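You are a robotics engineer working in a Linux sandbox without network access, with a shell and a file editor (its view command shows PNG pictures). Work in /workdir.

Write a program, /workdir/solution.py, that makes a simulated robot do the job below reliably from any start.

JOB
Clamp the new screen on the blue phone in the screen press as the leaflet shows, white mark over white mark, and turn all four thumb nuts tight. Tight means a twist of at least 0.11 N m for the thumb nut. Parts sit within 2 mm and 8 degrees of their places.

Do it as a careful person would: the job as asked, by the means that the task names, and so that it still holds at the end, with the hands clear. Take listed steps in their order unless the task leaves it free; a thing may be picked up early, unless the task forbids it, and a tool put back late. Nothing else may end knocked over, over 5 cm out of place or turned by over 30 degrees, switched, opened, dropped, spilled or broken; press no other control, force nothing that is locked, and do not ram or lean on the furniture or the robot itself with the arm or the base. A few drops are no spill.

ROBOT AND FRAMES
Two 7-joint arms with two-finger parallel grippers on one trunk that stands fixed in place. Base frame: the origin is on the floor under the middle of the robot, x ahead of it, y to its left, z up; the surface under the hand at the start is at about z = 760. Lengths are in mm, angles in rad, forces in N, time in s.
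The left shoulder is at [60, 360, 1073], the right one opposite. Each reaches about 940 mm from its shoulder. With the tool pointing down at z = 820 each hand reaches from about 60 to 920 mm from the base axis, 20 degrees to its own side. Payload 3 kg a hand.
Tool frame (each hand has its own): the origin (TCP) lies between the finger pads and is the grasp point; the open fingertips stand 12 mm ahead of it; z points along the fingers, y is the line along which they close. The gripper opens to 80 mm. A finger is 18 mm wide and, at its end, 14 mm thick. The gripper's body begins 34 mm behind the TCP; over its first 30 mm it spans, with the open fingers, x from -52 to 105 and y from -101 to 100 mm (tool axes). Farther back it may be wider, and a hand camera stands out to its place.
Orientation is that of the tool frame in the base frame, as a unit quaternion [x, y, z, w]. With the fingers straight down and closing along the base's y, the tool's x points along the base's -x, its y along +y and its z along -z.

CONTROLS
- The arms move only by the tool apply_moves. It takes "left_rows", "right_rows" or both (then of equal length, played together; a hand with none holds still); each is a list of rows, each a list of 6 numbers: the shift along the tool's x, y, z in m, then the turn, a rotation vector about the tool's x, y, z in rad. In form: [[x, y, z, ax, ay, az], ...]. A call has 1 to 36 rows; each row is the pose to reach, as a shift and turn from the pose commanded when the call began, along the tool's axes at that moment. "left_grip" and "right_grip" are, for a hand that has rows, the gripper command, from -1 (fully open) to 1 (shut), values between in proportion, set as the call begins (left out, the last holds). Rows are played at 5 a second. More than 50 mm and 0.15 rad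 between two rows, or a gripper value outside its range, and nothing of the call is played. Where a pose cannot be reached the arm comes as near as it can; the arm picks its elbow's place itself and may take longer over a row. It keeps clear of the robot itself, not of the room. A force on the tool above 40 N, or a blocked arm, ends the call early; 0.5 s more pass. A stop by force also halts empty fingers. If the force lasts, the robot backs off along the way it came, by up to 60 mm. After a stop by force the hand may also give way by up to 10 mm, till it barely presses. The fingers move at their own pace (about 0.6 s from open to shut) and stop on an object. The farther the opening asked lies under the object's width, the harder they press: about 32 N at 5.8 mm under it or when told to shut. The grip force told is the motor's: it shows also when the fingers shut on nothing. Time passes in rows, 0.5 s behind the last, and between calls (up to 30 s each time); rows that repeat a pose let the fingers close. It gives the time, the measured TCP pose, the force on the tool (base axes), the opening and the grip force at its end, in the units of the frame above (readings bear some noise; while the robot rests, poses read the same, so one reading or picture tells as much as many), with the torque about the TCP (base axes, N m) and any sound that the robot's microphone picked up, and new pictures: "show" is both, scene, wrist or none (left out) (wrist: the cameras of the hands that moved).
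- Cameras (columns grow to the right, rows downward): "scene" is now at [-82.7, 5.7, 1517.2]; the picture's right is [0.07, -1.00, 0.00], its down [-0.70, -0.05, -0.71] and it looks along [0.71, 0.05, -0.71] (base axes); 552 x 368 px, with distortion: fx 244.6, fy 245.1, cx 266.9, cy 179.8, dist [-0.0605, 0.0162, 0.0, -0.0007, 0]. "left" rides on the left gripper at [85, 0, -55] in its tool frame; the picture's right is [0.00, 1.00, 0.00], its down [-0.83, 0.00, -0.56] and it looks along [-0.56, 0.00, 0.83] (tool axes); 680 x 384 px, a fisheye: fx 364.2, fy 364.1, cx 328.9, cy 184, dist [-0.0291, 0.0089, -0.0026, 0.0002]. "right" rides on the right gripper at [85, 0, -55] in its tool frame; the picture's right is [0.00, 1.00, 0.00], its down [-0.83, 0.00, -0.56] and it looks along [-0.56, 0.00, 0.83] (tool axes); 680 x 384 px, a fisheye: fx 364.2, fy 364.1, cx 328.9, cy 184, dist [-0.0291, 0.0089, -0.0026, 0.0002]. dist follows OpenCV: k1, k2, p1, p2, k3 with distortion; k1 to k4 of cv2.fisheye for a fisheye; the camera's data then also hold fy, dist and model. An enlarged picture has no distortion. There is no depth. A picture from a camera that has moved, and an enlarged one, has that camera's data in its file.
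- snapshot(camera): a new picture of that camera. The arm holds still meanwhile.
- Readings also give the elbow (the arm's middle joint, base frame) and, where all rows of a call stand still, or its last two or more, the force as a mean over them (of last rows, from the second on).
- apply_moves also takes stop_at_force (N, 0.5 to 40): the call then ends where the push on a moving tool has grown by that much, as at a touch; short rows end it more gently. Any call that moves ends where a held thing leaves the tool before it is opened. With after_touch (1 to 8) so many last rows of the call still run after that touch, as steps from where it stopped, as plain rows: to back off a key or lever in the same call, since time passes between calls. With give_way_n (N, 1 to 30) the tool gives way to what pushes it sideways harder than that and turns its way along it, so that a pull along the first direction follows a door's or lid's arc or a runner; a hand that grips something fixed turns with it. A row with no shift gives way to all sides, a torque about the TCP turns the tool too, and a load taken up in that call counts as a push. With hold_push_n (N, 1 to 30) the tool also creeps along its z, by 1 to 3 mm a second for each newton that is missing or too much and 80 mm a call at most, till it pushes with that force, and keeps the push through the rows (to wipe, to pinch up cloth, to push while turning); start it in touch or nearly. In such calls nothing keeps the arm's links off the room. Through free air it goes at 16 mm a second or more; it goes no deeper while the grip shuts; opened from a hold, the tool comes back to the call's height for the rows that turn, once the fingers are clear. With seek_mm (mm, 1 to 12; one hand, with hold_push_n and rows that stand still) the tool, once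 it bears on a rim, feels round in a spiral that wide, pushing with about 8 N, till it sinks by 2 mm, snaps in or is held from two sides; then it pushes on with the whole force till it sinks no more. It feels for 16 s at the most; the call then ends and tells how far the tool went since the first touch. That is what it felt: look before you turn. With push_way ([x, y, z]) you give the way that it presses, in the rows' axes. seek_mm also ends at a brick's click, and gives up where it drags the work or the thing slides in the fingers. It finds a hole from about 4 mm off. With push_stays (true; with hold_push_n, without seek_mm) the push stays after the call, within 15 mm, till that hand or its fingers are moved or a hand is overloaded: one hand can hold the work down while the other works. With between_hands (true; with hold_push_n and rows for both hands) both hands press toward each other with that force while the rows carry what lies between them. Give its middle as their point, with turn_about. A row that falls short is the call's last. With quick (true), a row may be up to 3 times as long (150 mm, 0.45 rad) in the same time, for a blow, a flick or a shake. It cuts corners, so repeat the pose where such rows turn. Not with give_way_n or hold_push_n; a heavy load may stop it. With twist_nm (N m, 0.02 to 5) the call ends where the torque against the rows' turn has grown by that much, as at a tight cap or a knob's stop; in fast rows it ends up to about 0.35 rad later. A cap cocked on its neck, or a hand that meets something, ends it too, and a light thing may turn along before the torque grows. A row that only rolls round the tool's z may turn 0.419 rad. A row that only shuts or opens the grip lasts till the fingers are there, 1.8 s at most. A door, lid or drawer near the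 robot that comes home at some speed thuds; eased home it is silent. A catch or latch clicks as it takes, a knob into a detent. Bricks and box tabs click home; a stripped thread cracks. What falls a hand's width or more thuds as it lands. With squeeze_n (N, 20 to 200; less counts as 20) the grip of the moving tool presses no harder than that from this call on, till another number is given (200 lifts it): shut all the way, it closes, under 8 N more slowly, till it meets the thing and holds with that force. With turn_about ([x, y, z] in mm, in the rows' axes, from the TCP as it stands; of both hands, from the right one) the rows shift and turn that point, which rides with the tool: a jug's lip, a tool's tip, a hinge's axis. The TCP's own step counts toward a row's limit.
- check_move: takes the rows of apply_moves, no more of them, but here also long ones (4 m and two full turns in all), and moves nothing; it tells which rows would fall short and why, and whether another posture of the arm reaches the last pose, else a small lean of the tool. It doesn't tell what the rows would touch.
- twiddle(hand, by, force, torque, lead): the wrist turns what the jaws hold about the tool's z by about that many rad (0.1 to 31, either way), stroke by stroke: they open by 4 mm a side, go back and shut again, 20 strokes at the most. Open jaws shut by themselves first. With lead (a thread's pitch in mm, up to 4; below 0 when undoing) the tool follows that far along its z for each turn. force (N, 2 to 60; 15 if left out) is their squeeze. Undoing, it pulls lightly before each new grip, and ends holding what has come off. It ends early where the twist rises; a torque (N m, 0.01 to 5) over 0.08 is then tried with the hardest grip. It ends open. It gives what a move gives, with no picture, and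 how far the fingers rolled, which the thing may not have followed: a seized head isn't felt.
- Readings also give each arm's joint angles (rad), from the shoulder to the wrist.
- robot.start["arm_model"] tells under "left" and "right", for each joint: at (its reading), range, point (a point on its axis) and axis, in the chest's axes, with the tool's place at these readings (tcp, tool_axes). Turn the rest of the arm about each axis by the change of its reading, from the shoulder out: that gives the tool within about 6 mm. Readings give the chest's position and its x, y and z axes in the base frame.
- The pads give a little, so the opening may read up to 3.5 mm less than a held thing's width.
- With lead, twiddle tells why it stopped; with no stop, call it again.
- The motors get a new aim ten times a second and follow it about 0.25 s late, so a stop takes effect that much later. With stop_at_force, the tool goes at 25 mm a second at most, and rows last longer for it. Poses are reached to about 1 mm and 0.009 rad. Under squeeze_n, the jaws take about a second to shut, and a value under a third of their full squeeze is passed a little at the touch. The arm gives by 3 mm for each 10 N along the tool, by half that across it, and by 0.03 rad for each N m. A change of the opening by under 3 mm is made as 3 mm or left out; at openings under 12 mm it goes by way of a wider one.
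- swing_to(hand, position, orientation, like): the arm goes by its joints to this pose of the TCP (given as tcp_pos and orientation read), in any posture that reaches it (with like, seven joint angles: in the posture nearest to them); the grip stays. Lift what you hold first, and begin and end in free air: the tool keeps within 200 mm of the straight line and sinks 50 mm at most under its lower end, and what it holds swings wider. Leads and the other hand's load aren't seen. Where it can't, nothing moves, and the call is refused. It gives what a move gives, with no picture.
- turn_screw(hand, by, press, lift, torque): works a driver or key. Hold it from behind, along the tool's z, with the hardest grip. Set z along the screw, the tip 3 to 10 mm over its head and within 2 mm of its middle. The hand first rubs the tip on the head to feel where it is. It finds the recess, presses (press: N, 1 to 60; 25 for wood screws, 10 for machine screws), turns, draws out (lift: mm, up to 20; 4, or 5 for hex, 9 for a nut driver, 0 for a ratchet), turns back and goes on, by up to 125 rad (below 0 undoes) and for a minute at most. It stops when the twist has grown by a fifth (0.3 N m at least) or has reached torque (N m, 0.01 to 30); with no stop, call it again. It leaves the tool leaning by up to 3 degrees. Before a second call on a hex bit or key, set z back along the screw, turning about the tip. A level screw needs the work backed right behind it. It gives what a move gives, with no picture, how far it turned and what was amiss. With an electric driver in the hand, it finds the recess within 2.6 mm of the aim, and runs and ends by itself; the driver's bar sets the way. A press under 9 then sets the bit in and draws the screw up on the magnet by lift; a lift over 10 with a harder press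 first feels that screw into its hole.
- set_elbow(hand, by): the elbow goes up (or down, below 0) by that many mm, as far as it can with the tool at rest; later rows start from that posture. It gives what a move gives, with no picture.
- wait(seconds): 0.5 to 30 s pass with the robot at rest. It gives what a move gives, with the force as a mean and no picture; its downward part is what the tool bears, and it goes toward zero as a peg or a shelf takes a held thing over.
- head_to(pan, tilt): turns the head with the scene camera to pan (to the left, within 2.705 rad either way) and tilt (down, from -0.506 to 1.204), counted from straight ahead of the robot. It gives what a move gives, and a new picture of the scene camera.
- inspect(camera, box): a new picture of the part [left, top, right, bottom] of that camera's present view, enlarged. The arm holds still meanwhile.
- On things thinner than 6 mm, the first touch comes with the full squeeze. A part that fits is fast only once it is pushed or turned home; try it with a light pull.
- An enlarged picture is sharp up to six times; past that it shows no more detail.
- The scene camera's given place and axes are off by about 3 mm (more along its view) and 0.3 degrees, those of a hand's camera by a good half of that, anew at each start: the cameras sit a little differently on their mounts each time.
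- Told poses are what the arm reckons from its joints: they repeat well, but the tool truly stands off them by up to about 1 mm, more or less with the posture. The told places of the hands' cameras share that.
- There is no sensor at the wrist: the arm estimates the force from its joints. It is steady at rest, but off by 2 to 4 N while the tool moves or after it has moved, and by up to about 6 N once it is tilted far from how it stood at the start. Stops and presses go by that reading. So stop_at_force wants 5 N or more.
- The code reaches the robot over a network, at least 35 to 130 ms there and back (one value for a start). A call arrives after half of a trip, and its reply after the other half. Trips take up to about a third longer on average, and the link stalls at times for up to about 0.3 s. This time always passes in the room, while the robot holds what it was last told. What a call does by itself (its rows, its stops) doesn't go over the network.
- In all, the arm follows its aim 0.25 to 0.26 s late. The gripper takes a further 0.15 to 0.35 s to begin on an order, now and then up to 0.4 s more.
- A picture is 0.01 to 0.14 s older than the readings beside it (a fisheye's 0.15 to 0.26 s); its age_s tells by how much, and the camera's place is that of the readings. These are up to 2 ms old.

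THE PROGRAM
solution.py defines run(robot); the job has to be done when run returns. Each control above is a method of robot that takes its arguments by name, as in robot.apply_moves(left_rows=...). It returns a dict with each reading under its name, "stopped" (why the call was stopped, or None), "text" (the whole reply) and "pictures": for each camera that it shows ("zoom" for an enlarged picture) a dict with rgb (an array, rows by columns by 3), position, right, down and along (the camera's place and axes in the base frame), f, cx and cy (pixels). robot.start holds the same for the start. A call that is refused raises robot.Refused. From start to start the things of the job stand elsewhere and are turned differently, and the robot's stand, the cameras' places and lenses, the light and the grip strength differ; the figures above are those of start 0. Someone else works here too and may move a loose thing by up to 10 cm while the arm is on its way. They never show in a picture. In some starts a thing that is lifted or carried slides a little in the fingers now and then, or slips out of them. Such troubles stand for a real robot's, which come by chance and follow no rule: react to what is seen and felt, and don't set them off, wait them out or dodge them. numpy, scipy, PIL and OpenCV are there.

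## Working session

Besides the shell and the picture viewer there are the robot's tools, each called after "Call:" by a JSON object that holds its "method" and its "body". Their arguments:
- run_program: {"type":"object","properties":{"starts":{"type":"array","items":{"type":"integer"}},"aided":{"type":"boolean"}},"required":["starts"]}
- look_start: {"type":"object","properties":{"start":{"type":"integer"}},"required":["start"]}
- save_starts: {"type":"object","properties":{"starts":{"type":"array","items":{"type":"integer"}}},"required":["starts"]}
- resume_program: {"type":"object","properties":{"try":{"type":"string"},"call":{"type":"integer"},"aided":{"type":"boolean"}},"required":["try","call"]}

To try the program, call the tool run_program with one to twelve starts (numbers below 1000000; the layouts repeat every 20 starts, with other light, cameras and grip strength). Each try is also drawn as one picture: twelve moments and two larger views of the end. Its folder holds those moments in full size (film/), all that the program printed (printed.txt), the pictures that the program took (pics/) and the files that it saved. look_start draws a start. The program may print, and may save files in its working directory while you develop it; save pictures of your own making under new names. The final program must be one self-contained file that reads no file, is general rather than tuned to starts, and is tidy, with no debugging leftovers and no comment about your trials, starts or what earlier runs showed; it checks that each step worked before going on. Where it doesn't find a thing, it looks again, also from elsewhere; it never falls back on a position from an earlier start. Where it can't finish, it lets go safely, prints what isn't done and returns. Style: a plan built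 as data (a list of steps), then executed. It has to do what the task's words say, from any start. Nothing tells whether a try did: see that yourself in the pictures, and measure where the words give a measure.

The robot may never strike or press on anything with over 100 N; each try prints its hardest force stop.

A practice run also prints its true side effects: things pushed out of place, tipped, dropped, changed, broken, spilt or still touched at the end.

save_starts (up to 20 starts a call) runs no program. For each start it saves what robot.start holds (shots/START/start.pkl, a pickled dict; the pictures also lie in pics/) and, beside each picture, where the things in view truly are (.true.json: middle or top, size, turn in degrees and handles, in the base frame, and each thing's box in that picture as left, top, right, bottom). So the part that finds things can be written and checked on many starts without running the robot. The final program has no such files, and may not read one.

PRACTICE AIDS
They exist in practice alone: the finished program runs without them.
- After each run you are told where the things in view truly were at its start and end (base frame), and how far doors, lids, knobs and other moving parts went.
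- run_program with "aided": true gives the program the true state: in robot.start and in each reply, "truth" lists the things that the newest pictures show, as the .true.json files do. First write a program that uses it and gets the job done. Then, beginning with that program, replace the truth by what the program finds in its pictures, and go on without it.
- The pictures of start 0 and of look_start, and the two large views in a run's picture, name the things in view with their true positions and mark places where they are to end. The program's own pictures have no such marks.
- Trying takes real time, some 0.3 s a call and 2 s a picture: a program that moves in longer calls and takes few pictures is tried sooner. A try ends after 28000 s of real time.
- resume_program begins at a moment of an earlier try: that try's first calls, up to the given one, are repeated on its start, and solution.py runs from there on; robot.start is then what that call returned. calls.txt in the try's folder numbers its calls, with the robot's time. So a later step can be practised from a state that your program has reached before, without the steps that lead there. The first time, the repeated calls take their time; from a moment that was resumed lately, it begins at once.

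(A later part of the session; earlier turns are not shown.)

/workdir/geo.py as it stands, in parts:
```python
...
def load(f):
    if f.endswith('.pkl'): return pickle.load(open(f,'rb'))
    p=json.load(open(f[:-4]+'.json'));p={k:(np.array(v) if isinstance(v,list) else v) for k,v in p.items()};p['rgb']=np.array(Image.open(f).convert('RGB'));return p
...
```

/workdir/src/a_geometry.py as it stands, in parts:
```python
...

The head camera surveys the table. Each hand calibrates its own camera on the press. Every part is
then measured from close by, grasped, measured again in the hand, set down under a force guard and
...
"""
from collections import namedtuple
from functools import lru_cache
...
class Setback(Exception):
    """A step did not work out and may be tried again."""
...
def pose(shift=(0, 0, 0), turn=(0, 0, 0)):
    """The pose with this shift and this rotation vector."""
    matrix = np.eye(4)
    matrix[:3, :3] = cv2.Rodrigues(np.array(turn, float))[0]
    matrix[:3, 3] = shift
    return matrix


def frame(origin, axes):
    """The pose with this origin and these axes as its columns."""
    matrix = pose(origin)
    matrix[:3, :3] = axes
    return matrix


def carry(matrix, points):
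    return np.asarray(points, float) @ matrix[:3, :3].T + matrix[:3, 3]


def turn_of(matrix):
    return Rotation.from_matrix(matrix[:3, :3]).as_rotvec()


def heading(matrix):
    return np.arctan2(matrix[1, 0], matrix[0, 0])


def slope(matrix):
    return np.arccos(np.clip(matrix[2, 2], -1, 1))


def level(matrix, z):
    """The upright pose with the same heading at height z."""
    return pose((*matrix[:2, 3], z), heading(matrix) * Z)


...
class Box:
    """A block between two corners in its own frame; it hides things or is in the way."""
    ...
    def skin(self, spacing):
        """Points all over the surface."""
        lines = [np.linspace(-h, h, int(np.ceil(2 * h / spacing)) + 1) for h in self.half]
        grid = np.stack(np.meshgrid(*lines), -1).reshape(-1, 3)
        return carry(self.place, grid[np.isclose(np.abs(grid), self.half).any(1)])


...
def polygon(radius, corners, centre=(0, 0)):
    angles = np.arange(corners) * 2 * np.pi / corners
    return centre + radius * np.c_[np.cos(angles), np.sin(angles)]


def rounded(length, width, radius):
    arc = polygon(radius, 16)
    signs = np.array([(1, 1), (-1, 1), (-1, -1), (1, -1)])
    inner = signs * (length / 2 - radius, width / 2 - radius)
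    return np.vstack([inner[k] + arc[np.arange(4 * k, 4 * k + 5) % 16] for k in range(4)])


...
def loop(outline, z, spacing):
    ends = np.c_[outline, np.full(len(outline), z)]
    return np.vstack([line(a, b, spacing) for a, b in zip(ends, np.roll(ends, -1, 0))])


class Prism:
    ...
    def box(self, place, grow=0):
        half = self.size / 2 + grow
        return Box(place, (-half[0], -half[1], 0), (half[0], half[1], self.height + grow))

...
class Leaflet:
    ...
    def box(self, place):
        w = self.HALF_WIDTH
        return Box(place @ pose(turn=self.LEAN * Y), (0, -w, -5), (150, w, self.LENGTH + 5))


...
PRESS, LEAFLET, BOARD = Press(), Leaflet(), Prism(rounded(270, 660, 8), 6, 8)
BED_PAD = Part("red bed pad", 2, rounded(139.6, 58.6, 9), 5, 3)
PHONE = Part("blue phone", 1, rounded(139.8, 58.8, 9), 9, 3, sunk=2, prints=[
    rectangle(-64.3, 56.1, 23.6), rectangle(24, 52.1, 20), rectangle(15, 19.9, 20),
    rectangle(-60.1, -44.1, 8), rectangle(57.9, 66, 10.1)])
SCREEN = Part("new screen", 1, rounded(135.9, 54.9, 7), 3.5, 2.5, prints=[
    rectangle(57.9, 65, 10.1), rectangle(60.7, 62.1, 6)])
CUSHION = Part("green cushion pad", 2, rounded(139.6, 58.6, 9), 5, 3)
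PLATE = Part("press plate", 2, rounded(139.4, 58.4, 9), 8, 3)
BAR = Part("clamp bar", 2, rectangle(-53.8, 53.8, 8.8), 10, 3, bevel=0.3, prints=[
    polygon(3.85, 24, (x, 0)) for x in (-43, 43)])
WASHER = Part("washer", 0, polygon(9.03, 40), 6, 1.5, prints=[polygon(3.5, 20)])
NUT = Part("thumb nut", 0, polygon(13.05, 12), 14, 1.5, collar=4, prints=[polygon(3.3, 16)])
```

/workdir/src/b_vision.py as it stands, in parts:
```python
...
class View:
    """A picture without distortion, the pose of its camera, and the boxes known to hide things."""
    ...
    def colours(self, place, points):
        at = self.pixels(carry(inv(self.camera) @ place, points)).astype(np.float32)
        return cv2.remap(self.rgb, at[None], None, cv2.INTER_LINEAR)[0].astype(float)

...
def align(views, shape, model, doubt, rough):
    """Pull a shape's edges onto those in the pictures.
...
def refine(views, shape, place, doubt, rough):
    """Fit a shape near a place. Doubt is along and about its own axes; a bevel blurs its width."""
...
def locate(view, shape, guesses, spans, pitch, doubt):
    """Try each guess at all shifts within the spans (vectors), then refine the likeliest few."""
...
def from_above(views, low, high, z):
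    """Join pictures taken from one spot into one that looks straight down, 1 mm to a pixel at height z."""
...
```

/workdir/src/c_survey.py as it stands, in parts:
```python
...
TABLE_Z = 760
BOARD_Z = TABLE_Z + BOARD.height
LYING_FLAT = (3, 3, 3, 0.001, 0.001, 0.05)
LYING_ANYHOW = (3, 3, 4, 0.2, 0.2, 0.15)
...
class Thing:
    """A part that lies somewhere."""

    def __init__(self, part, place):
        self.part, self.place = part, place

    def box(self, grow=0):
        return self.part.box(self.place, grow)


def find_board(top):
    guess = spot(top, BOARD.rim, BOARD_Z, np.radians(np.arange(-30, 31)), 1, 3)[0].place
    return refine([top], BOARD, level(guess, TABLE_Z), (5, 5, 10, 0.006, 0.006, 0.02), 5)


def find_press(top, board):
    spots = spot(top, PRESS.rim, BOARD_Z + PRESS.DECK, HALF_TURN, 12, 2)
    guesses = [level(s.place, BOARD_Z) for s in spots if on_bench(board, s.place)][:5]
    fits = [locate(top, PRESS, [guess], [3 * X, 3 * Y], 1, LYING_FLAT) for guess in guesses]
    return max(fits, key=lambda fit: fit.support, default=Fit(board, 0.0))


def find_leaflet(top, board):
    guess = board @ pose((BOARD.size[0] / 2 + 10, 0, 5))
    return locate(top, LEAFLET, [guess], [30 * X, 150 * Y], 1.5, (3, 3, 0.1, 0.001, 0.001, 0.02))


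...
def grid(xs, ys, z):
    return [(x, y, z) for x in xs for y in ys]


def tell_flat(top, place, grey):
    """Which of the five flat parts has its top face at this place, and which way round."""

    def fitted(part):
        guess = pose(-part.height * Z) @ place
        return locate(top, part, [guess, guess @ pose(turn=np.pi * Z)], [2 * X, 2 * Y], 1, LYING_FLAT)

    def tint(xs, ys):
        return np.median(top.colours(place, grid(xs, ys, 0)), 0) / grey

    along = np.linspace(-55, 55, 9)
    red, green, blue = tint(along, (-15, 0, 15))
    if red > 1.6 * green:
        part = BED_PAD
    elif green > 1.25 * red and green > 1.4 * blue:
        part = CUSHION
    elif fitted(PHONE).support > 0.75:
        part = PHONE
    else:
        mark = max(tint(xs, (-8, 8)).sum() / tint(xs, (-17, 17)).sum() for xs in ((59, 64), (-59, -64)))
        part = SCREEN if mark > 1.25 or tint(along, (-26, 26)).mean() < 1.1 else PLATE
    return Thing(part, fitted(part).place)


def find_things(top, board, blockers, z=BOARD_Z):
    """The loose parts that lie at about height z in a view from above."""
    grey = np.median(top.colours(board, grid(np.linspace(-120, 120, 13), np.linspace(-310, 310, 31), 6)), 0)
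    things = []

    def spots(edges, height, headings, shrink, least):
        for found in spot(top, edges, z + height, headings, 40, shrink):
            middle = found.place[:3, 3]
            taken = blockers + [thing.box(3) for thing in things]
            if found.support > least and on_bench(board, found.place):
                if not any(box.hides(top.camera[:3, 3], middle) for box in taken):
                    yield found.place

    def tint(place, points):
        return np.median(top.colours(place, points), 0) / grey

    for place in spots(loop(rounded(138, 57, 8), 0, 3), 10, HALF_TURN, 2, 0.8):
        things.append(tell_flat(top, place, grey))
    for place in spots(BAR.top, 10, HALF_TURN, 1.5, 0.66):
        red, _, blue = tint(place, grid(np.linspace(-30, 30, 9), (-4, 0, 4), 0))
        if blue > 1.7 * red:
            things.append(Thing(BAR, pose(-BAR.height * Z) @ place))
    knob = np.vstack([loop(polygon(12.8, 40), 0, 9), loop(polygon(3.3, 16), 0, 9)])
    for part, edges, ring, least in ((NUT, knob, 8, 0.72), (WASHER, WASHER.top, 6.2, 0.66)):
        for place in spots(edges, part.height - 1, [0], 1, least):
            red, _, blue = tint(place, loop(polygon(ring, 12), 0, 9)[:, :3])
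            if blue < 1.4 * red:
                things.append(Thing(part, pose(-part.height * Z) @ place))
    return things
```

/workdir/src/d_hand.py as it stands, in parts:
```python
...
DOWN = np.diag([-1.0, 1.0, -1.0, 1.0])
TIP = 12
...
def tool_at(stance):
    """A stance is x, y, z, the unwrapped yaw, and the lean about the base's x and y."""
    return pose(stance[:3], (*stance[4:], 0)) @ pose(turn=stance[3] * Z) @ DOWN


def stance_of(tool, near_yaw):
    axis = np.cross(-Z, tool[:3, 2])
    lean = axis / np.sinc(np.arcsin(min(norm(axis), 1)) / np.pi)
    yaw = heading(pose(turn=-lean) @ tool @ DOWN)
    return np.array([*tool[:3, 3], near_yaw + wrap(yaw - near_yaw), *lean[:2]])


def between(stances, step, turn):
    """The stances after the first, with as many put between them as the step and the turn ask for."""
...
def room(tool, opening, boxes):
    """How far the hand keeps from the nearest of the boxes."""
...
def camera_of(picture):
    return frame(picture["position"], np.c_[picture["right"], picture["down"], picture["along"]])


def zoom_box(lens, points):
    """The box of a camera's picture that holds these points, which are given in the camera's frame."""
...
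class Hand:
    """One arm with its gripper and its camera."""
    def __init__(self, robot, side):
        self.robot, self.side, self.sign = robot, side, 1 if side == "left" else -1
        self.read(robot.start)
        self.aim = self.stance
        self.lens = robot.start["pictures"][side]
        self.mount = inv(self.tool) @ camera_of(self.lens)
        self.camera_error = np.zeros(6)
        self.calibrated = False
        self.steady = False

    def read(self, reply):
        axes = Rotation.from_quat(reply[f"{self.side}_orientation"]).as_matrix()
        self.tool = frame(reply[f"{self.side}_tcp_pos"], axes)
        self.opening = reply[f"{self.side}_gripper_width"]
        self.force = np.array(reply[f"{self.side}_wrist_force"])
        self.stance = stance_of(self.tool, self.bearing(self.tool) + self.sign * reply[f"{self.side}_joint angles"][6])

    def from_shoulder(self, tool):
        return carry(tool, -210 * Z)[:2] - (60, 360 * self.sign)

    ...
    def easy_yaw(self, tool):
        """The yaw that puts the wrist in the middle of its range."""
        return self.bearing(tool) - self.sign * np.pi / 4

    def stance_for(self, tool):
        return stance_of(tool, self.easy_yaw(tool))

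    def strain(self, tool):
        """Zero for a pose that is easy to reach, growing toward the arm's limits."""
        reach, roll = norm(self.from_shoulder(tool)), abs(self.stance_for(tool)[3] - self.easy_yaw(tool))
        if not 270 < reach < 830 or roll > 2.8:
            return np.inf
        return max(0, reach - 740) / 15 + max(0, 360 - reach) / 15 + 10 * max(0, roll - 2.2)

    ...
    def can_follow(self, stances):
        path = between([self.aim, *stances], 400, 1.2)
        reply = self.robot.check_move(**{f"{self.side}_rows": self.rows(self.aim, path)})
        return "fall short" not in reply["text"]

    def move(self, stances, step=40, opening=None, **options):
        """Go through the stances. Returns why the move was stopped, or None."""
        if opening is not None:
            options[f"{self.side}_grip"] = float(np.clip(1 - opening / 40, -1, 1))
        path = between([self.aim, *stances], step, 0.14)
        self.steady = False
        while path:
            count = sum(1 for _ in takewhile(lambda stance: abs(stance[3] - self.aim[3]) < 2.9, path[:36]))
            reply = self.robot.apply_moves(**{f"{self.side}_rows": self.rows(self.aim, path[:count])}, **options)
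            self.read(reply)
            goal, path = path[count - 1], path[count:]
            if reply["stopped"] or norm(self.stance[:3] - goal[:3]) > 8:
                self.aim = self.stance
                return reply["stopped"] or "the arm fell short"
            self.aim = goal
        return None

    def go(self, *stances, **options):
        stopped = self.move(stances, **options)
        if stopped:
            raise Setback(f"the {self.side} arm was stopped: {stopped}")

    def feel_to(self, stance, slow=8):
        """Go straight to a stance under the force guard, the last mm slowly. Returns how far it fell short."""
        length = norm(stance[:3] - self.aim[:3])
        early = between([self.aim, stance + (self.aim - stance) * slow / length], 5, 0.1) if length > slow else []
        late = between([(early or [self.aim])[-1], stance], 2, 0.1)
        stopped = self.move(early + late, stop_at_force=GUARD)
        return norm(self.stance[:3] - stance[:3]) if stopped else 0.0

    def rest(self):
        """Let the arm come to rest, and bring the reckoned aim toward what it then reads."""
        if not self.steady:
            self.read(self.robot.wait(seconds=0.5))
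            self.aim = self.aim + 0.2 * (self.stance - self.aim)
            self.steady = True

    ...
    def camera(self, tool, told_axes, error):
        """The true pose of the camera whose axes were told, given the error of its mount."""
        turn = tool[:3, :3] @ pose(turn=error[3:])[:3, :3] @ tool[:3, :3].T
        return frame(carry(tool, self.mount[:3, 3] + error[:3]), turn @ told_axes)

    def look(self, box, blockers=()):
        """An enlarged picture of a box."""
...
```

```bash
cd /workdir; python3 - <<'EOF'
s=open('src/c_survey.py').read()
a=s.index('def tell_flat');b=s.index('def find_things')
s=s[:a]+'''def tell_flat(top, place, grey):
    """Which of the five flat parts has its top face at this place, and which way round."""

    def fitted(part):
        guess = pose(-part.height * Z) @ place
        return locate(top, part, [guess, guess @ pose(turn=np.pi * Z)], [2 * X, 2 * Y], 1, LYING_FLAT)

    red, green, blue = np.median(top.colours(place, grid(np.linspace(-55, 55, 9), (-15, 0, 15), 0)), 0) / grey
    border = (top.colours(place, loop(rounded(132, 51, 6), 0, 3)[:, :3]) / grey).mean(1)
    if red > 1.6 * green:
        part = BED_PAD
    elif green > 1.25 * red and green > 1.4 * blue:
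        part = CUSHION
    elif fitted(PHONE).support > 0.75:
        part = PHONE
    else:
        part = SCREEN if np.percentile(border, 10) < 1.05 else PLATE
    return Thing(part, fitted(part).place)


'''+s[b:]
s=s.replace('''    """A part that lies somewhere."""

    def __init__(self, part, place):
        self.part, self.place = part, place
''','''    """A part that lies somewhere, and how often each hand has failed with it."""

    def __init__(self, part, place):
        self.part, self.place, self.failures = part, place, Counter()
''')
s+='''

def postures(part, place, heights):
    """Ways in which a part may lie near a place: turned a little, tipped, or higher or lower."""
    length, width, height = part.size
    if part.symmetry:
        tips = [(0, 0), (6 / width, 0), (-6 / width, 0), (0, 7 / length), (0, -7 / length)]
        turns = [pose(turn=angle * Z) @ pose(turn=(*tip, 0)) for tip in tips for angle in (-0.08, -0.04, 0, 0.04, 0.08)]
    else:
        turns = [pose()] + [pose(turn=(*tip, 0)) for angle in (0.15, 0.55) for tip in polygon(angle, 8)]
    return [pose(rise * Z) @ place @ pose(height * Z) @ turn @ pose(-height * Z) for turn in turns for rise in heights]


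class Scene:
    """What is known of the bench. The places of laid parts are kept in the frame of the press."""

    def __init__(self, board, leaflet, press):
        self.board, self.leaflet, self.press = board, leaflet, press
        self.loose, self.laid, self.risers = [], [], []

    def shift(self, change):
        self.board, self.leaflet, self.press = (change @ place for place in (self.board, self.leaflet, self.press))
        for thing in self.loose:
            thing.place = change @ thing.place

    def floors(self):
        return [Box(self.board, (-600, -900, -50), (600, 900, 0)), BOARD.box(self.board)] + self.risers

    def stack(self):
        return [thing.part.box(self.press @ thing.place) for thing in self.laid]

    def walls(self):
        """The leaflet, and the two ends of the room that the job may take up."""
        ends = [Box(self.board @ pose(y * Y), (-600, -100, 0), (600, 100, 150)) for y in (-620, 620)]
        return [LEAFLET.box(self.leaflet)] + ends

    def posts(self):
        posts = [(stud, PRESS.STUD_TOP) for stud in PRESS.STUDS] + [(pin, PRESS.PIN_TOP) for pin in PRESS.PINS]
        return [Box(self.press @ pose((*at, 0)), (-3, -3, 0), (3, 3, top)) for at, top in posts]

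    def supports(self):
        """What the fingertips may come very near to."""
        return self.floors() + [PRESS.box(self.press)] + self.stack()

    def obstacles(self, besides=None):
        """What the hand should keep well away from."""
        return self.walls() + self.posts() + [thing.box(1) for thing in self.loose if thing is not besides]

    def in_press(self, thing):
        return (np.abs(carry(inv(self.press), thing.place[:3, 3])[:2]) < PRESS.size[:2] / 2).all()

    def renew(self, things):
        """Take over a new list of loose things, but keep what is known of those that have not moved."""
        known, self.loose = self.loose, [thing for thing in self.loose if self.in_press(thing)]
        for thing in things:
            same = [old for old in known if old.part is thing.part and norm((old.place - thing.place)[:2, 3]) < 9]
            self.loose.append(same[0] if same and same[0] not in self.loose else thing)
'''
open('src/c_survey.py','w').write(s)
s=open('src/a_geometry.py').read()
s=s.replace("from collections import namedtuple","from collections import Counter, namedtuple")
open('src/a_geometry.py','w').write(s)
EOF
cat > src/e_planner.py <<'EOF'


# ---------------------------------------------------------------------------------------- grasps

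Grasp = namedtuple("Grasp", "tool opening")
STAND_OFF = 50


def backed(tool, distance):
    return tool @ pose(-distance * Z)


def alike(part, seat):
    """The poses in which a part sits in its seat equally well."""
    count = part.symmetry or 12
    return [seat @ pose(turn=k * 2 * np.pi / count * Z) for k in range(count)]


def holds(part):
    """The ways to hold a part across its width, as a drawback and the tool's pose in the part's frame."""
    if part.symmetry:
        turns, pitches = (0, np.pi), (0,)
        shifts, leans = (0, -7, 7, -14, 14, -21, 21), (0, -0.05, 0.05, -0.09, 0.09, -0.14, 0.14, -0.2, 0.2)
    else:
        turns, pitches = np.arange(24) * np.pi / 12, (0, -0.2, 0.2, -0.4, 0.4)
        shifts, leans = (0,), (0, -0.15, 0.15)
    for turn, pitch, shift, lean in product(turns, pitches, shifts, leans):
        for rise in (0, 1.5, 3, -1.5):
            tips = part.collar + 1.2 + rise
            if tips + abs(lean) * part.size[1] / 2 <= part.height - 2:
                drawback = 0.12 * abs(shift) + 25 * abs(lean) + 10 * abs(pitch) + 0.7 * abs(rise)
                aim = pose((shift, 0, tips), turn * Z) @ DOWN @ pose(turn=(lean, pitch, 0))
                yield drawback, backed(aim, TIP)


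def crowding(scene, tool, opening, besides=None):
    """Zero where the hand has plenty of room, infinite where it would touch something."""
    if room(tool, opening, scene.supports()) < 0.3:
        return np.inf
    gap = room(tool, opening, scene.obstacles(besides))
    return np.inf if gap < 1 else max(0, 7 - gap) ** 2 / 4


def grasps(scene, hand, thing, seat):
    """The few best grasps with which the hand can take a thing and bring it to the seat."""
    part, options, found = thing.part, [], []
    for drawback, hold in holds(part):
        tool = thing.place @ hold
        drawback += hand.strain(tool) + 0.4 * abs(hand.stance_for(tool)[3] - hand.aim[3])
        if seat is not None and drawback < np.inf:
            drawback += min(hand.strain(place @ hold) for place in alike(part, seat)[::1 if part.symmetry else 4])
        options += [(drawback + cramped, Grasp(tool, part.size[1] + spare)) for spare, cramped in ((10, 0), (5, 2))]
    for drawback, grasp in sorted(options, key=lambda option: option[0]):
        if drawback == np.inf or len(found) >= 3 and drawback > found[2][0]:
            break
        for distance in (0, 12, STAND_OFF):
            if drawback < np.inf:
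                drawback += crowding(scene, backed(grasp.tool, distance), grasp.opening, thing) / (1 + distance / 6)
        if drawback < np.inf:
            found = sorted(found + [(drawback, grasp)], key=lambda option: option[0])
    return [grasp for _, grasp in found[:8]]


def free_spot(scene, hands, part):
    """A place on the board where these hands can leave a part and take it up again."""
    boxes = scene.obstacles() + scene.risers + [PRESS.box(scene.press)]
    reach = part.size[:2] / 2 + (0 if part.symmetry else 15, 15)
    footprint = Box(pose(), (*-reach, 0), (*reach, 1)).skin(8)

    def merit(place):
        gap = min(box.distance(carry(place, footprint)).min() for box in boxes)
        return min(gap, 30) - sum(hand.strain(hand.upright(place)) for hand in hands)

    spots = product(np.arange(-100, 101, 20), np.arange(-260, 261, 20), (0, np.pi / 2))
    return max((scene.board @ pose((x, y, BOARD.height), turn * Z) for x, y, turn in spots), key=merit)
EOF
cat > src/f_job.py <<'EOF'


# ---------------------------------------------------------------------------------------- the job

Load = namedtuple("Load", "hand part grip")
TRAVEL_Z = 890
PARK = (380, 440, 1050)
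PITCH = 1.0
NUT_SET = PRESS.STUD_TOP - 4
PRESS_STAYS = (1, 1, 0.5, 0.003, 0.003, 0.01)


def raised(stance, z):
    return np.array([*stance[:2], max(stance[2], z), *stance[3:]])


class Job:
    """The steps of the plan, and what they share."""

    def __init__(self, robot):
        self.robot = robot
        self.hands = {side: Hand(robot, side) for side in ("left", "right")}
        self.out = set(self.hands.values())
        self.scene = self.load = None

    # ------------------------------------------------------------------------------------ moving

    def route(self, hand, goal):
        """The stances that lead to a goal above everything and around the leaflet."""
        if self.scene is None:
            return [goal]
        up, over = raised(hand.aim, TRAVEL_Z), raised(goal, TRAVEL_Z)
        safe_x = self.scene.leaflet[0, 3] - 90
        around = [np.array([min(stance[0], safe_x), *stance[1:]]) for stance in (up, over)]
        routes = [[up, over, goal], [up, *around, over, goal]]
        if self.load is None and norm(goal[:3] - hand.aim[:3]) < 120:
            routes.insert(0, [goal])
        boxes = self.scene.obstacles() + self.scene.supports()

        def clearance(stances):
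            return min(room(tool_at(stance), hand.opening, boxes) for stance in between([hand.aim, *stances], 20, 0.2))

        best = max(routes, key=lambda stances: min(clearance(stances), 5))
        return [stance for stance, last in zip(best, [hand.aim, *best]) if norm(stance - last) > 0] or [goal]

    def travel(self, hand, tool, opening=None):
        self.park(self.out - {hand})
        self.out.add(hand)
        hand.go(*self.route(hand, hand.stance_for(tool)), opening=opening)

    def park(self, hands):
        for hand in sorted(hands, key=lambda hand: hand.side):
            hand.go(*self.route(hand, np.array([PARK[0], hand.sign * PARK[1], PARK[2], 0, 0, 0])))
            self.out.discard(hand)

    def step_back(self, hand, opening=None):
        """Open the fingers, if asked, and draw them straight back."""
        if opening is not None:
            hand.grip(opening)
        hand.go(stance_of(backed(tool_at(hand.aim), STAND_OFF), hand.aim[3]))

    # ------------------------------------------------------------------------------------ looking

    def survey(self):
        """Find the board, the press, the leaflet and the loose parts with the head camera."""
        self.park(self.out)
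        lens = self.robot.head_to(pan=0, tilt=0.9)["pictures"]["scene"]
        views = []
        for x, y in product((370, 690), (-360, 30, 420)):
            corners = carry(inv(camera_of(lens)), grid((x - 165, x + 165), (y - 200, y + 200), BOARD_Z))
            picture = self.robot.inspect(camera="scene", box=zoom_box(lens, corners))["pictures"]["zoom"]
            views.append(View(picture["rgb"], camera_of(picture), picture["f"], (picture["cx"], picture["cy"])))
        bench = (220, -560), (900, 620), BOARD_Z + 4
        seen = find_board(from_above(views, *bench))
        if seen.support < 0.4:
            raise Setback("the board is not to be seen")
        board = self.scene.board if self.scene else level(seen.place, TABLE_Z)
        for view in views:
            view.camera = board @ inv(seen.place) @ view.camera
        top = from_above(views, *bench)
        press = find_press(top, board)
        if self.scene is None:
            if press.support < 0.5:
                raise Setback("the press is not to be seen")
            self.scene = Scene(board, find_leaflet(top, board).place, level(press.place, BOARD_Z))
        elif press.support > 0.5 and norm((press.place - self.scene.press)[:2, 3]) > 5:
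            self.scene.press = level(press.place, self.scene.press[2, 3])
        self.scene.renew(find_things(top, board, [LEAFLET.box(self.scene.leaflet), PRESS.box(self.scene.press)]))
        dbg("survey", round(seen.support, 2), round(press.support, 2), [t.part.name[-5:] for t in self.scene.loose])  # DBG

    def calibrate(self, side):
        """Learn how a hand's camera sits by looking at the press from three sides."""
        hand, scene = self.hands[side], self.scene
        first = not any(other.calibrated for other in self.hands.values())
        tools, views, places = [], [], []
        hand.camera_error = np.zeros(6)
        for turn in (0, 1.57, 3.0):
            above = pose(scene.press[:3, 3] + 140 * Z, -hand.sign * turn * Z) @ pose(-12 * X) @ DOWN
            self.travel(hand, above, opening=0)
            view = hand.look(Box(scene.press, (-62, -94, PRESS.DECK), (62, 94, PRESS.STUD_TOP - 15)))
            guesses = [scene.press @ pose(z * Z, angle * Z) for z in (-8, 0, 8) for angle in (-0.02, 0, 0.02)]
            fit = locate(view, PRESS, guesses, [21 * X, 21 * Y], 1.5, (5, 5, 8, 0.01, 0.01, 0.03))
            if fit.support < 0.55:
                raise Setback(f"the {side} camera does not see the press")
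            tools, views, places = tools + [hand.tool], views + [view], places + [fit.place]

        def solve(z):
            terms = np.vstack([np.c_[-tool[:3, :3], X, Y] for tool in tools])
            rough = np.linalg.lstsq(terms, np.concatenate([place[:3, 3] - z * Z for place in places]), rcond=None)[0]
            press = pose((*rough[3:], z), heading(places[0]) * Z)

            def unpack(x):
                return x[:6] + (*rough[:3], 0, 0, 0), press @ pose((*x[6:8], 0), x[8:])

            def model(x):
                error, place = unpack(x)
                return place, [hand.camera(tool, view.camera[:3, :3], error) for tool, view in zip(tools, views)]

            x, support = align(views, PRESS, model, (3, 3, 3, 0.005, 0.005, 0.005, 3, 3, 0.002, 0.002, 0.02), 1.5)
            if support < 0.55:
                raise Setback(f"the {side} camera's views of the press do not agree")
            dbg("calibrate", side, round(support, 2), unpack(x)[0][:3], unpack(x)[0][3:] * 1000, show(unpack(x)[1]))  # DBG
            return unpack(x)

        error, press = solve(scene.press[2, 3])
        if first:
            error, press = solve(self.touch_deck(hand, press))
            scene.shift(pose((press - scene.press)[:3, 3]))
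        scene.press = level(press, press[2, 3])
        hand.camera_error, hand.calibrated = error, True

    def touch_deck(self, hand, press):
        """The height of the press, as the shut fingertips feel it."""
        deck = press[:3, 3] + (PRESS.DECK + TIP) * Z
        hand.go(np.array([*deck + 40 * Z, -hand.sign * np.pi / 2, 0, 0]))
        if not hand.feel_to(hand.aim - (0, 0, 65, 0, 0, 0), slow=35):
            raise Setback("the fingers do not touch the press")
        hand.rest()
        higher = hand.stance[2] - deck[2]
        dbg("touch", round(higher, 2), hand.force)  # DBG
        self.step_back(hand)
        return press[2, 3] + (higher if abs(higher) > 1 else 0)

    def update_press(self, view):
        """Follow the press, which is loose, in a picture that shows it."""
        view.blockers += self.scene.stack()
        fit = locate(view, PRESS, [self.scene.press], [4 * X, 4 * Y], 1, PRESS_STAYS)
        dbg("  press", round(fit.support, 2), show(fit.place), pic=(view, [(PRESS, fit.place)]))  # DBG
        if fit.support < 0.45:
            raise Setback("the press is not where it was")
        return fit.place

    # ------------------------------------------------------------------------------------ taking

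    def choose(self, part, seat):
        """A loose part of this kind, a hand for it, and a grasp."""
        things = [thing for thing in self.scene.loose if thing.part is part]

        def effort(pair):
            thing, hand = pair
            tool = hand.upright(thing.place)
            return (hand.strain(tool) + norm(hand.from_shoulder(tool)) / 200 + (hand not in self.out) +
                    (0 if seat is None else hand.strain(hand.upright(seat))) +
                    20 * sum(thing.failures.values()) + 10 * thing.failures[hand] - 100 * self.scene.in_press(thing))

        for thing, hand in sorted(product(things, self.hands.values()), key=effort):
            for grasp in grasps(self.scene, hand, thing, seat)[:1]:
                return thing, hand, grasp
        return None

    def measure(self, hand, thing, tool):
        """A first look at a thing, from beside the tool's pose. Its close neighbours are measured too."""
        part, scene = thing.part, self.scene
        above = pose((*thing.place[:2, 3], max(TRAVEL_Z, thing.place[2, 3] + 90)), hand.stance_for(tool)[3] * Z) @ DOWN
        aside = min((above @ pose(y * Y) for y in (-55, 55)),
                    key=lambda at: hand.strain(at) + crowding(scene, at, 80) + at[0, 3] / 1000)
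        self.travel(hand, aside, opening=min(80, part.size[1] + 10))
        view = hand.look(thing.box(35), [] if scene.in_press(thing) else [PRESS.box(scene.press)])
        guesses = postures(part, level(thing.place, thing.place[2, 3]), (-6, 0, 6))
        if part.symmetry == 1:
            guesses += [guess @ pose(turn=np.pi * Z) for guess in guesses]
        fit = locate(view, part, guesses, [14 * X, 14 * Y], 1.3, LYING_ANYHOW)
        dbg("look1", part.name, hand.side, round(fit.support, 2), show(fit.place), pic=(view, [(part, fit.place)]))  # DBG
        if fit.support < 0.65:
            raise Setback(f"the {part.name} is not where it was")
        thing.place = fit.place
        for other in scene.loose:
            if other is not thing and thing.box().distance(other.box().skin(10)).min() < 30:
                fit = locate(view, other.part, postures(other.part, other.place, (0,)), [6 * X, 6 * Y], 1.3, LYING_FLAT)
                other.place = fit.place if fit.support > 0.8 else other.place
        return view

    def reachable_grasp(self, hand, thing, seat):
        for grasp in grasps(self.scene, hand, thing, seat):
            way = self.route(hand, hand.stance_for(backed(grasp.tool, STAND_OFF)))
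            if hand.can_follow(way + [hand.stance_for(grasp.tool)]):
                return grasp
        raise Setback(f"the {hand.side} hand finds no way to grasp the {thing.part.name}")

    def take(self, thing, hand, grasp, seat):
        """Measure a thing in two looks, grasp it and lift it."""
        part, scene = thing.part, self.scene
        thing.failures[hand] += 1
        first_view = self.measure(hand, thing, grasp.tool)
        grasp = self.reachable_grasp(hand, thing, seat)
        self.travel(hand, backed(grasp.tool, STAND_OFF), opening=grasp.opening)
        view = hand.look(thing.box(12))
        fit = refine([first_view, view], part, thing.place, LYING_ANYHOW, 3)
        dbg("look2", round(fit.support, 2), show(fit.place), pic=(view, [(part, fit.place)]))  # DBG
        if fit.support < 0.6:
            raise Setback(f"the {part.name} has moved")
        thing.place = fit.place
        grasp = self.reachable_grasp(hand, thing, seat)
        self.travel(hand, backed(grasp.tool, STAND_OFF - 10), opening=grasp.opening)
        dbg("grasp", hand.stance_for(grasp.tool), grasp.opening, "hold", stance_of(inv(thing.place) @ grasp.tool, 0),  # DBG
            "room", round(room(grasp.tool, grasp.opening, scene.obstacles(thing)), 1))  # DBG
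        if hand.feel_to(hand.stance_for(grasp.tool)) > 1.5:
            self.step_back(hand)
            raise Setback(f"the fingers met something on the way to the {part.name}")
        hand.grip(0)
        if not hand.has(part):
            self.step_back(hand, grasp.opening)
            raise Setback(f"the fingers missed the {part.name}")
        grip = inv(hand.tool) @ thing.place
        self.load = Load(hand, part, pose(-carry(grip, (part.height + part.collar) / 2 * Z)[1] * Y) @ grip)
        scene.loose.remove(thing)
        if thing.place[2, 3] > scene.board[2, 3] + 11 and slope(thing.place) < 0.03 and not scene.in_press(thing):
            scene.risers.append(Box(thing.place, (*5 - part.size[:2] / 2, -8), (*part.size[:2] / 2 - 5, 0)))
        dbg("gripped", hand.opening, hand.force)  # DBG
        self.step_back(hand)

    def fetch(self, part, seat):
        """Get a part into a hand that reaches the seat, by way of the other hand if need be."""
        choice = self.choose(part, seat)
        if choice is None and (choice := self.choose(part, None)):
            self.take(*choice, None)
            self.put_aside(self.hands.values())
            choice = self.choose(part, seat)
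        if choice is None:
            raise Setback(f"no {part.name} is in sight and in reach")
        self.take(*choice, seat)

    # ------------------------------------------------------------------------------------ laying

    def best_pose(self, seat):
        """Of the equal ways to seat the load, the one that suits the arm best."""
        hand, part, grip = self.load

        def effort(place):
            tool = pose(8 * Z) @ place @ inv(grip)
            turn = abs(hand.stance_for(tool)[3] - hand.aim[3])
            return hand.strain(tool) + min(crowding(self.scene, tool, hand.opening + 8), 50) + 0.3 * turn

        return min(alike(part, seat), key=effort)

    def see_load(self):
        """Measure how the load sits in the fingers."""
        hand, part, grip = self.load
        view = hand.look(part.box(hand.tool @ grip, 8))
        place = hand.tool @ grip
        kept = locate(view, part, [place], [5 * hand.tool[:3, 0]], 0.7, (1.5, 1.5, 0.4, 0.03, 0.015, 0.15))
        spans = [12 * hand.tool[:3, 0], 6 * hand.tool[:3, 2]]
        square = hand.tool @ frame(grip[:3, 3], (DOWN @ level(DOWN @ grip, 0))[:3, :3])
        tips = [pose(turn=angle * (inv(base) @ hand.tool)[:3, 1]) for base in (place, square)
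                for angle in np.linspace(-0.3, 0.3, 11)]
        slid = locate(view, part, [base @ tip for base, tip in zip([place] * 11 + [square] * 11, tips)], spans, 1, LYING_ANYHOW)
        fit = slid if slid.support > kept.support + 0.08 else kept
        dbg("  load", round(kept.support, 2), delta(inv(place) @ kept.place), "|", round(slid.support, 2), delta(inv(place) @ slid.place), pic=(view, [(part, fit.place)]))  # DBG
        if fit.support < 0.45 or not hand.has(part):
            raise Setback(f"the {part.name} is not to be seen in the fingers")
        self.load = Load(hand, part, inv(hand.tool) @ fit.place)
        return part.box(fit.place)

    def lowest(self, tool, hand):
        """The tool's pose, raised as far as the fingertips need to stay clear of what lies below."""
        for rise in np.arange(-0.3, 9, 0.4):
            if min(room(pose(rise * Z) @ tool, hand.opening + spare, self.scene.supports()) for spare in (2, 9)) > 0.3:
                break
        return pose(rise * Z) @ tool

    def let_go(self):
        hand, part, grip = self.load
        thing, self.load = Thing(part, hand.tool @ grip), None
        self.scene.loose.append(thing)
        self.step_back(hand, part.size[1] + 8)
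        return thing

    def put_aside(self, hands):
        """Leave the load on a free spot of the board."""
        hand, part, grip = self.load
        tool = self.best_pose(free_spot(self.scene, hands, part)) @ inv(grip)
        self.travel(hand, pose(STAND_OFF * Z) @ tool)
        hand.feel_to(hand.stance_for(self.lowest(tool, hand)), slow=15)
        self.let_go()

    def set_in(self, seat):
        """Bring the load over its seat in the press, line it up by sight, lower it and let go."""
        hand, part, scene = self.load.hand, self.load.part, self.scene
        seat = inv(scene.press) @ self.best_pose(scene.press @ seat)
        guide = PRESS.STUD_TOP + 4 if part in (BAR, WASHER, NUT) else PRESS.PIN_TOP

        def tool_for(press, height):
            place = press @ pose((height - seat[2, 3]) * Z) @ seat
            if not part.symmetry:
                place = place @ pose(turn=heading(inv(place) @ hand.tool @ self.load.grip) * Z) if lined else place
            return place @ inv(self.load.grip)

        lined = False
        self.travel(hand, tool_for(scene.press, PRESS.STUD_TOP + 10))
        if guide + 6 < PRESS.STUD_TOP + 10 and hand.feel_to(hand.stance_for(tool_for(scene.press, guide + 6)), slow=1):
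            self.step_back(hand)
            raise Setback(f"the {part.name} met something above the press")
        lined = True
        for _ in range(4):
            load_box = self.see_load()
            press = self.update_press(hand.look(Box(scene.press, (-56, -88, 16), (56, 88, 60)), [load_box]))
            scene.press = level(press, scene.press[2, 3])
            hover = hand.stance_for(tool_for(press, guide + 6))
            change = hover - hand.aim
            hand.go(hover, step=10)
            dbg("  hover", change[:3], change[3:] * 1000)  # DBG
            if norm(change[:3]) < 3 and norm(change[3:]) < 0.04:
                goal = hand.stance_for(self.lowest(tool_for(press, seat[2, 3]), hand))
                short = hand.feel_to(goal, slow=12)
                dbg("  down", round(short, 1), (hand.stance - goal)[:3], hand.force)  # DBG
                if short < 1.5:
                    return self.let_go()
                hand.go(hover)
        self.put_aside([hand])
        raise Setback(f"the {part.name} does not go into its seat")

    def is_seated(self, hand, thing, seat):
        """Look at a thing that was just let go. If it sits well, it counts as laid."""
        part, scene = thing.part, self.scene
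        view = hand.look(part.box(scene.press @ seat, 22))
        near = min(alike(part, scene.press @ seat), key=lambda place: abs(heading(inv(place) @ thing.place)))
        guess = near if part.symmetry else level(thing.place, near[2, 3])
        fit = locate(view, part, [guess], [2 * X, 2 * Y], 0.7, (1.5, 1.5, 1, 0.02, 0.015, 0.1))
        press = scene.press
        if part in (PHONE, SCREEN):
            view.blockers.append(part.box(fit.place))
            press = self.update_press(view)
            view.blockers = view.blockers[:6]
        off = inv(seat) @ inv(press) @ fit.place
        rises = carry(off, part.foot[:, :3])[:, 2] - part.collar
        dbg("check", round(fit.support, 2), delta(off), rises.min().round(2), rises.max().round(2), pic=(view, [(part, fit.place)]))  # DBG
        play, rise = (0.9, 1.3) if part is SCREEN else (1.8, 2.5)
        if fit.support > 0.55 and np.abs(off[:2, 3]).max() < play and np.abs(rises).max() < rise:
            scene.loose.remove(thing)
            scene.laid.append(Thing(part, level(inv(press) @ fit.place, seat[2, 3])))
            return True
        fit = locate(view, part, postures(part, guess, (0, 6, 12)), [10 * X, 10 * Y], 1, LYING_ANYHOW)
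        thing.place = fit.place if fit.support > 0.55 else thing.place
        return False

    def lay(self, part, x, y, z, angle=0.0):
        """Put a part into the press at this place in the press's frame."""
        seat = pose((x, y, z), angle * Z)
        if part is SCREEN:
            seat = level(self.scene.laid[-1].place, z)
        for _ in range(4):
            if self.load is None:
                self.fetch(part, self.scene.press @ seat)
            hand = self.load.hand
            if self.is_seated(hand, self.set_in(seat), seat):
                return
            print(f"The {part.name} does not sit well; taking it up again.")
        raise Setback(f"the {part.name} does not sit well")

    # ------------------------------------------------------------------------------------ screwing

    def nut_on(self, stud):
        return min((thing for thing in self.scene.laid if thing.part is NUT),
                   key=lambda thing: norm(thing.place[:2, 3] - stud))

    def see_nut(self, hand, nut):
        """Measure how high a nut stands on its stud. Returns the tool's pose for turning it."""
        scene = self.scene
        view = hand.look(NUT.box(scene.press @ nut.place, 45))
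        guesses = [scene.press @ nut.place @ pose(z * Z, k * np.pi / 18 * Z) for z in (-4, -2, 0, 2) for k in range(3)]
        fit = locate(view, NUT, guesses, [3 * X, 3 * Y], 0.7, (1, 1, 2, 0.02, 0.02, 0.2))
        dbg("nut", round(fit.support, 2), delta(inv(scene.press) @ fit.place), pic=(view, [(NUT, fit.place)]))  # DBG
        if fit.support < 0.6:
            raise Setback("a thumb nut is not to be seen on its stud")
        nut.place = level(nut.place, (inv(scene.press) @ fit.place)[2, 3])
        return pose(fit.place[:3, 3] + (NUT.collar + 3 + TIP) * Z, hand.aim[3] * Z) @ DOWN

    def grasp_nut(self, nut):
        """Bring the open fingers around a nut on its stud."""
        place = self.scene.press @ nut.place
        hand = min(self.hands.values(), key=lambda hand: hand.strain(hand.upright(place)) + (hand not in self.out))
        above = pose(place[:3, 3] + (STAND_OFF + 20) * Z, TURNING_YAW[hand.side] * Z) @ DOWN
        self.travel(hand, above, opening=NUT.size[1] + 9)
        goal = hand.stance_for(self.see_nut(hand, nut))
        hand.go(raised(goal, goal[2] + 20))
        if hand.feel_to(goal) > 1.5:
            self.step_back(hand)
            raise Setback("the fingers met something at a thumb nut")
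        hand.grip(NUT.size[1] + 9, squeeze=200)
        return hand

    def turn(self, hand, angle, torque):
        """Turn the nut between the fingers by an angle. Returns whether the torque was reached first."""
        while angle > 0.1:
            reply = self.robot.twiddle(hand=hand.side, by=min(angle, 31), force=15, torque=torque, lead=PITCH)
            hand.take_over(reply)
            dbg("twiddle", round(angle, 1), torque, reply["fingers rolled"], reply["strokes"], reply["stopped"], hand.stance, reply["clock"])  # DBG
            if reply["stopped"]:
                return "torque" in reply["stopped"]
            angle -= max(float(reply["fingers rolled"]), 1)
        return False

    def run_down(self, stud, z):
        """Turn a nut down its stud till it stands just above the height z."""
        nut = self.nut_on(stud)
        for _ in range(4):
            hand = self.grasp_nut(nut)
            self.turn(hand, 2 * np.pi * max(nut.place[2, 3] - z - 0.5, 0.5) / PITCH, 0.06)
            self.step_back(hand)
            self.see_nut(hand, nut)
            if nut.place[2, 3] < z + 1.5:
                return
        raise Setback("a thumb nut does not run down its stud")

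    def tighten(self, stud, torque):
        """Turn a nut till it takes the torque."""
        nut = self.nut_on(stud)
        hand = self.grasp_nut(nut)
        tight = self.turn(hand, 6 * np.pi, torque)
        self.step_back(hand)
        if not tight:
            raise Setback("a thumb nut does not get tight")

    # ------------------------------------------------------------------------------------ mishaps

    def recover(self):
        """Take stock after a setback."""
        if self.load and not self.load.hand.has(self.load.part):
            self.load = None
        self.survey()

    def finish(self):
        """Put down whatever is held and draw both hands back."""
        if self.load:
            self.put_aside([self.load.hand])
        self.park(self.out)


TURNING_YAW = {"left": -0.8, "right": 0.0}
EOF
cat > src/g_plan.py <<'EOF'


# ---------------------------------------------------------------------------------------- the plan

Step = namedtuple("Step", "name action arguments")
ATTEMPTS = 5
LENGTHWISE = np.pi / 2
BED_Z = PRESS.DECK
PHONE_Z = BED_Z + BED_PAD.height
SCREEN_Z = PHONE_Z + PHONE.height - 2
CUSHION_Z = SCREEN_Z + SCREEN.height
PLATE_Z = CUSHION_Z + CUSHION.height
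BAR_Z = PLATE_Z + PLATE.height
WASHER_Z = BAR_Z + BAR.height
NUT_Z = WASHER_Z + WASHER.height
CROSSWISE = {"far left": (43, 40), "near right": (-43, -40), "far right": (43, -40), "near left": (-43, 40)}

PLAN = [
    Step("survey the bench", Job.survey, ()),
    Step("calibrate the right camera", Job.calibrate, ("right",)),
    Step("calibrate the left camera", Job.calibrate, ("left",)),
    Step("lay the bed pad", Job.lay, (BED_PAD, 0, 0, BED_Z, LENGTHWISE)),
    Step("lay the phone", Job.lay, (PHONE, 0, 0, PHONE_Z, LENGTHWISE)),
    Step("lay the screen, mark over mark", Job.lay, (SCREEN, 0, 0, SCREEN_Z, LENGTHWISE)),
    Step("lay the cushion pad", Job.lay, (CUSHION, 0, 0, CUSHION_Z, LENGTHWISE)),
    Step("lay the press plate", Job.lay, (PLATE, 0, 0, PLATE_Z, LENGTHWISE)),
    Step("lay the right bar", Job.lay, (BAR, 0, -40, BAR_Z)),
    Step("lay the left bar", Job.lay, (BAR, 0, 40, BAR_Z)),
    *(Step(f"lay the {name} washer", Job.lay, (WASHER, *stud, WASHER_Z)) for name, stud in CROSSWISE.items()),
    *(step for name, stud in CROSSWISE.items() for step in (
        Step(f"set the {name} nut on its stud", Job.lay, (NUT, *stud, NUT_SET)),
        Step(f"run the {name} nut down", Job.run_down, (stud, NUT_Z)))),
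    *(Step(f"turn the {name} nut to {torque} N m", Job.tighten, (stud, torque))
      for torque in (0.06, 0.16, 0.16) for name, stud in CROSSWISE.items()),
]


def attempt(job, action, *arguments):
    """Do one thing. Returns whether it worked."""
    try:
        action(job, *arguments)
    except (Setback, job.robot.Refused) as setback:
        print(f"Setback: {setback}.")
        return False
    return True


def run(robot):
    job = Job(robot)
    for number, step in enumerate(PLAN):
        dbg("==", step.name)  # DBG
        if not any((k == 0 or attempt(job, Job.recover)) and attempt(job, step.action, *step.arguments)
                   for k in range(ATTEMPTS)):
            print("Not done:", "; ".join(step.name for step in PLAN[number:]))
            break
    else:
        print("The screen is clamped and all four nuts are tight.")
    attempt(job, Job.finish)
EOF
python3 - <<'EOF'
s=open('/workdir/src/d_hand.py').read()
s=s.replace('''    def strain(self''','''    def upright(self, place):
        """The easiest pose of the tool over a place."""
        tool = pose(place[:3, 3] + TIP * Z) @ DOWN
        return frame(tool[:3, 3], (pose(turn=self.easy_yaw(tool) * Z) @ DOWN)[:3, :3])

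    def strain(self''')
s=s.replace('''    def from_shoulder(self''','''    def take_over(self, reply):
        """Go on from wherever a call has left the tool."""
        self.read(reply)
        self.aim, self.steady = self.stance, False

    def has(self, part):
        return -4 < self.opening - part.size[1] < 2

    def from_shoulder(self''')
s=s.replace('''            self.read(reply)
            goal, path = path[count - 1], path[count:]
            if reply["stopped"] or norm(self.stance[:3] - goal[:3]) > 8:
                self.aim = self.stance
''','''            self.take_over(reply)
            goal, path = path[count - 1], path[count:]
            if reply["stopped"] or norm(self.stance[:3] - goal[:3]) > 8:
''').replace('''        self.steady = False
        while path:''','''        while path:''')
open('/workdir/src/d_hand.py','w').write(s)
EOF
cat > dev/dbg.py <<'EOF'


# DEBUG HELPERS
import pickle, time
from PIL import Image
np.set_printoptions(precision=2, suppress=True, linewidth=200)
_N = [0]
_LOG = open("log.txt", "w")
def show(T): return f'{T[:3,3]} h {np.degrees(heading(T)):.1f} t {np.degrees(slope(T)):.1f}'
def delta(T): return f'{T[:3,3]} {np.degrees(turn_of(T)).round(1)}'
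def dbg(*a, pic=None):
    tag = ""
    if pic:
        _N[0] += 1
        v, items = pic
        tag = f"#{_N[0]}"
        pickle.dump(dict(jpg=cv2.imencode(".png", v.rgb)[1], camera=v.camera, focal=v.focal, centre=v.centre,
                         blockers=[(b.place, b.half) for b in v.blockers],
                         items=[(getattr(s, "name", "press"), p) for s, p in items]), open(f"v{_N[0]:03d}.pk", "wb"))
    print(*a, tag, file=_LOG, flush=True)
_print = print
def print(*a, **k):
    _print(*a, **k)
    if "file" not in k: _print(*a, file=_LOG, flush=True)
EOF
cat > build.py <<'EOF'
import glob,sys,re
src=''.join(open(f).read() for f in sorted(glob.glob('/workdir/src/*.py')))
if 'final' in sys.argv:
    src=''.join(l for l in src.splitlines(True) if '# DBG' not in l)
else:
    src+=open('/workdir/dev/dbg.py').read()
    for a in sys.argv[1:]: src+='\n'+(open(a).read() if a.endswith('.py') else a)+'\n'
open('/workdir/solution.py','w').write(src);compile(src,'solution.py','exec');print(len(src.splitlines()),'lines')
EOF
python3 build.py "PLAN=PLAN[:6]"; python3 -m pyflakes solution.py 2>&1 | head; grep -n "fingers rolled" runs/009_start2/printed.txt | head -1; head -c 700 runs/009_start2/printed.txt
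```

```text
1335 lines
python3.13: No module named pyflakes
24:fingers rolled: 7.994
dict_keys(['stopped', 'text', 'clock', 'left_tcp_pos', 'left_orientation', 'left_wrist_force', 'left_moment', 'left_gripper_width', 'left_grasp_force', 'left_joint angles', 'left_elbow', 'right_tcp_pos', 'right_orientation', 'right_wrist_force', 'right_moment', 'right_gripper_width', 'right_grasp_force', 'right_joint angles', 'right_elbow', 'chest position', 'chest axes', 'head pan, tilt', '3.91 times; it has an f, cx and cy of its own', 'truth', 'pictures', 'arm_model'])
clock: 270.0
left_tcp_pos: [449.4, 299.5, 899.8]
left_orientation: [0.0, 1.0, 0.0, 0.001]
left_wrist_force: [0.2, 0.4, 0.6]
left_mean force: [0.26, 0.42, 0.53]
left_moment: [-0.03, -0.17, -0.38]
left_gripper_width: 28.6
lef
```

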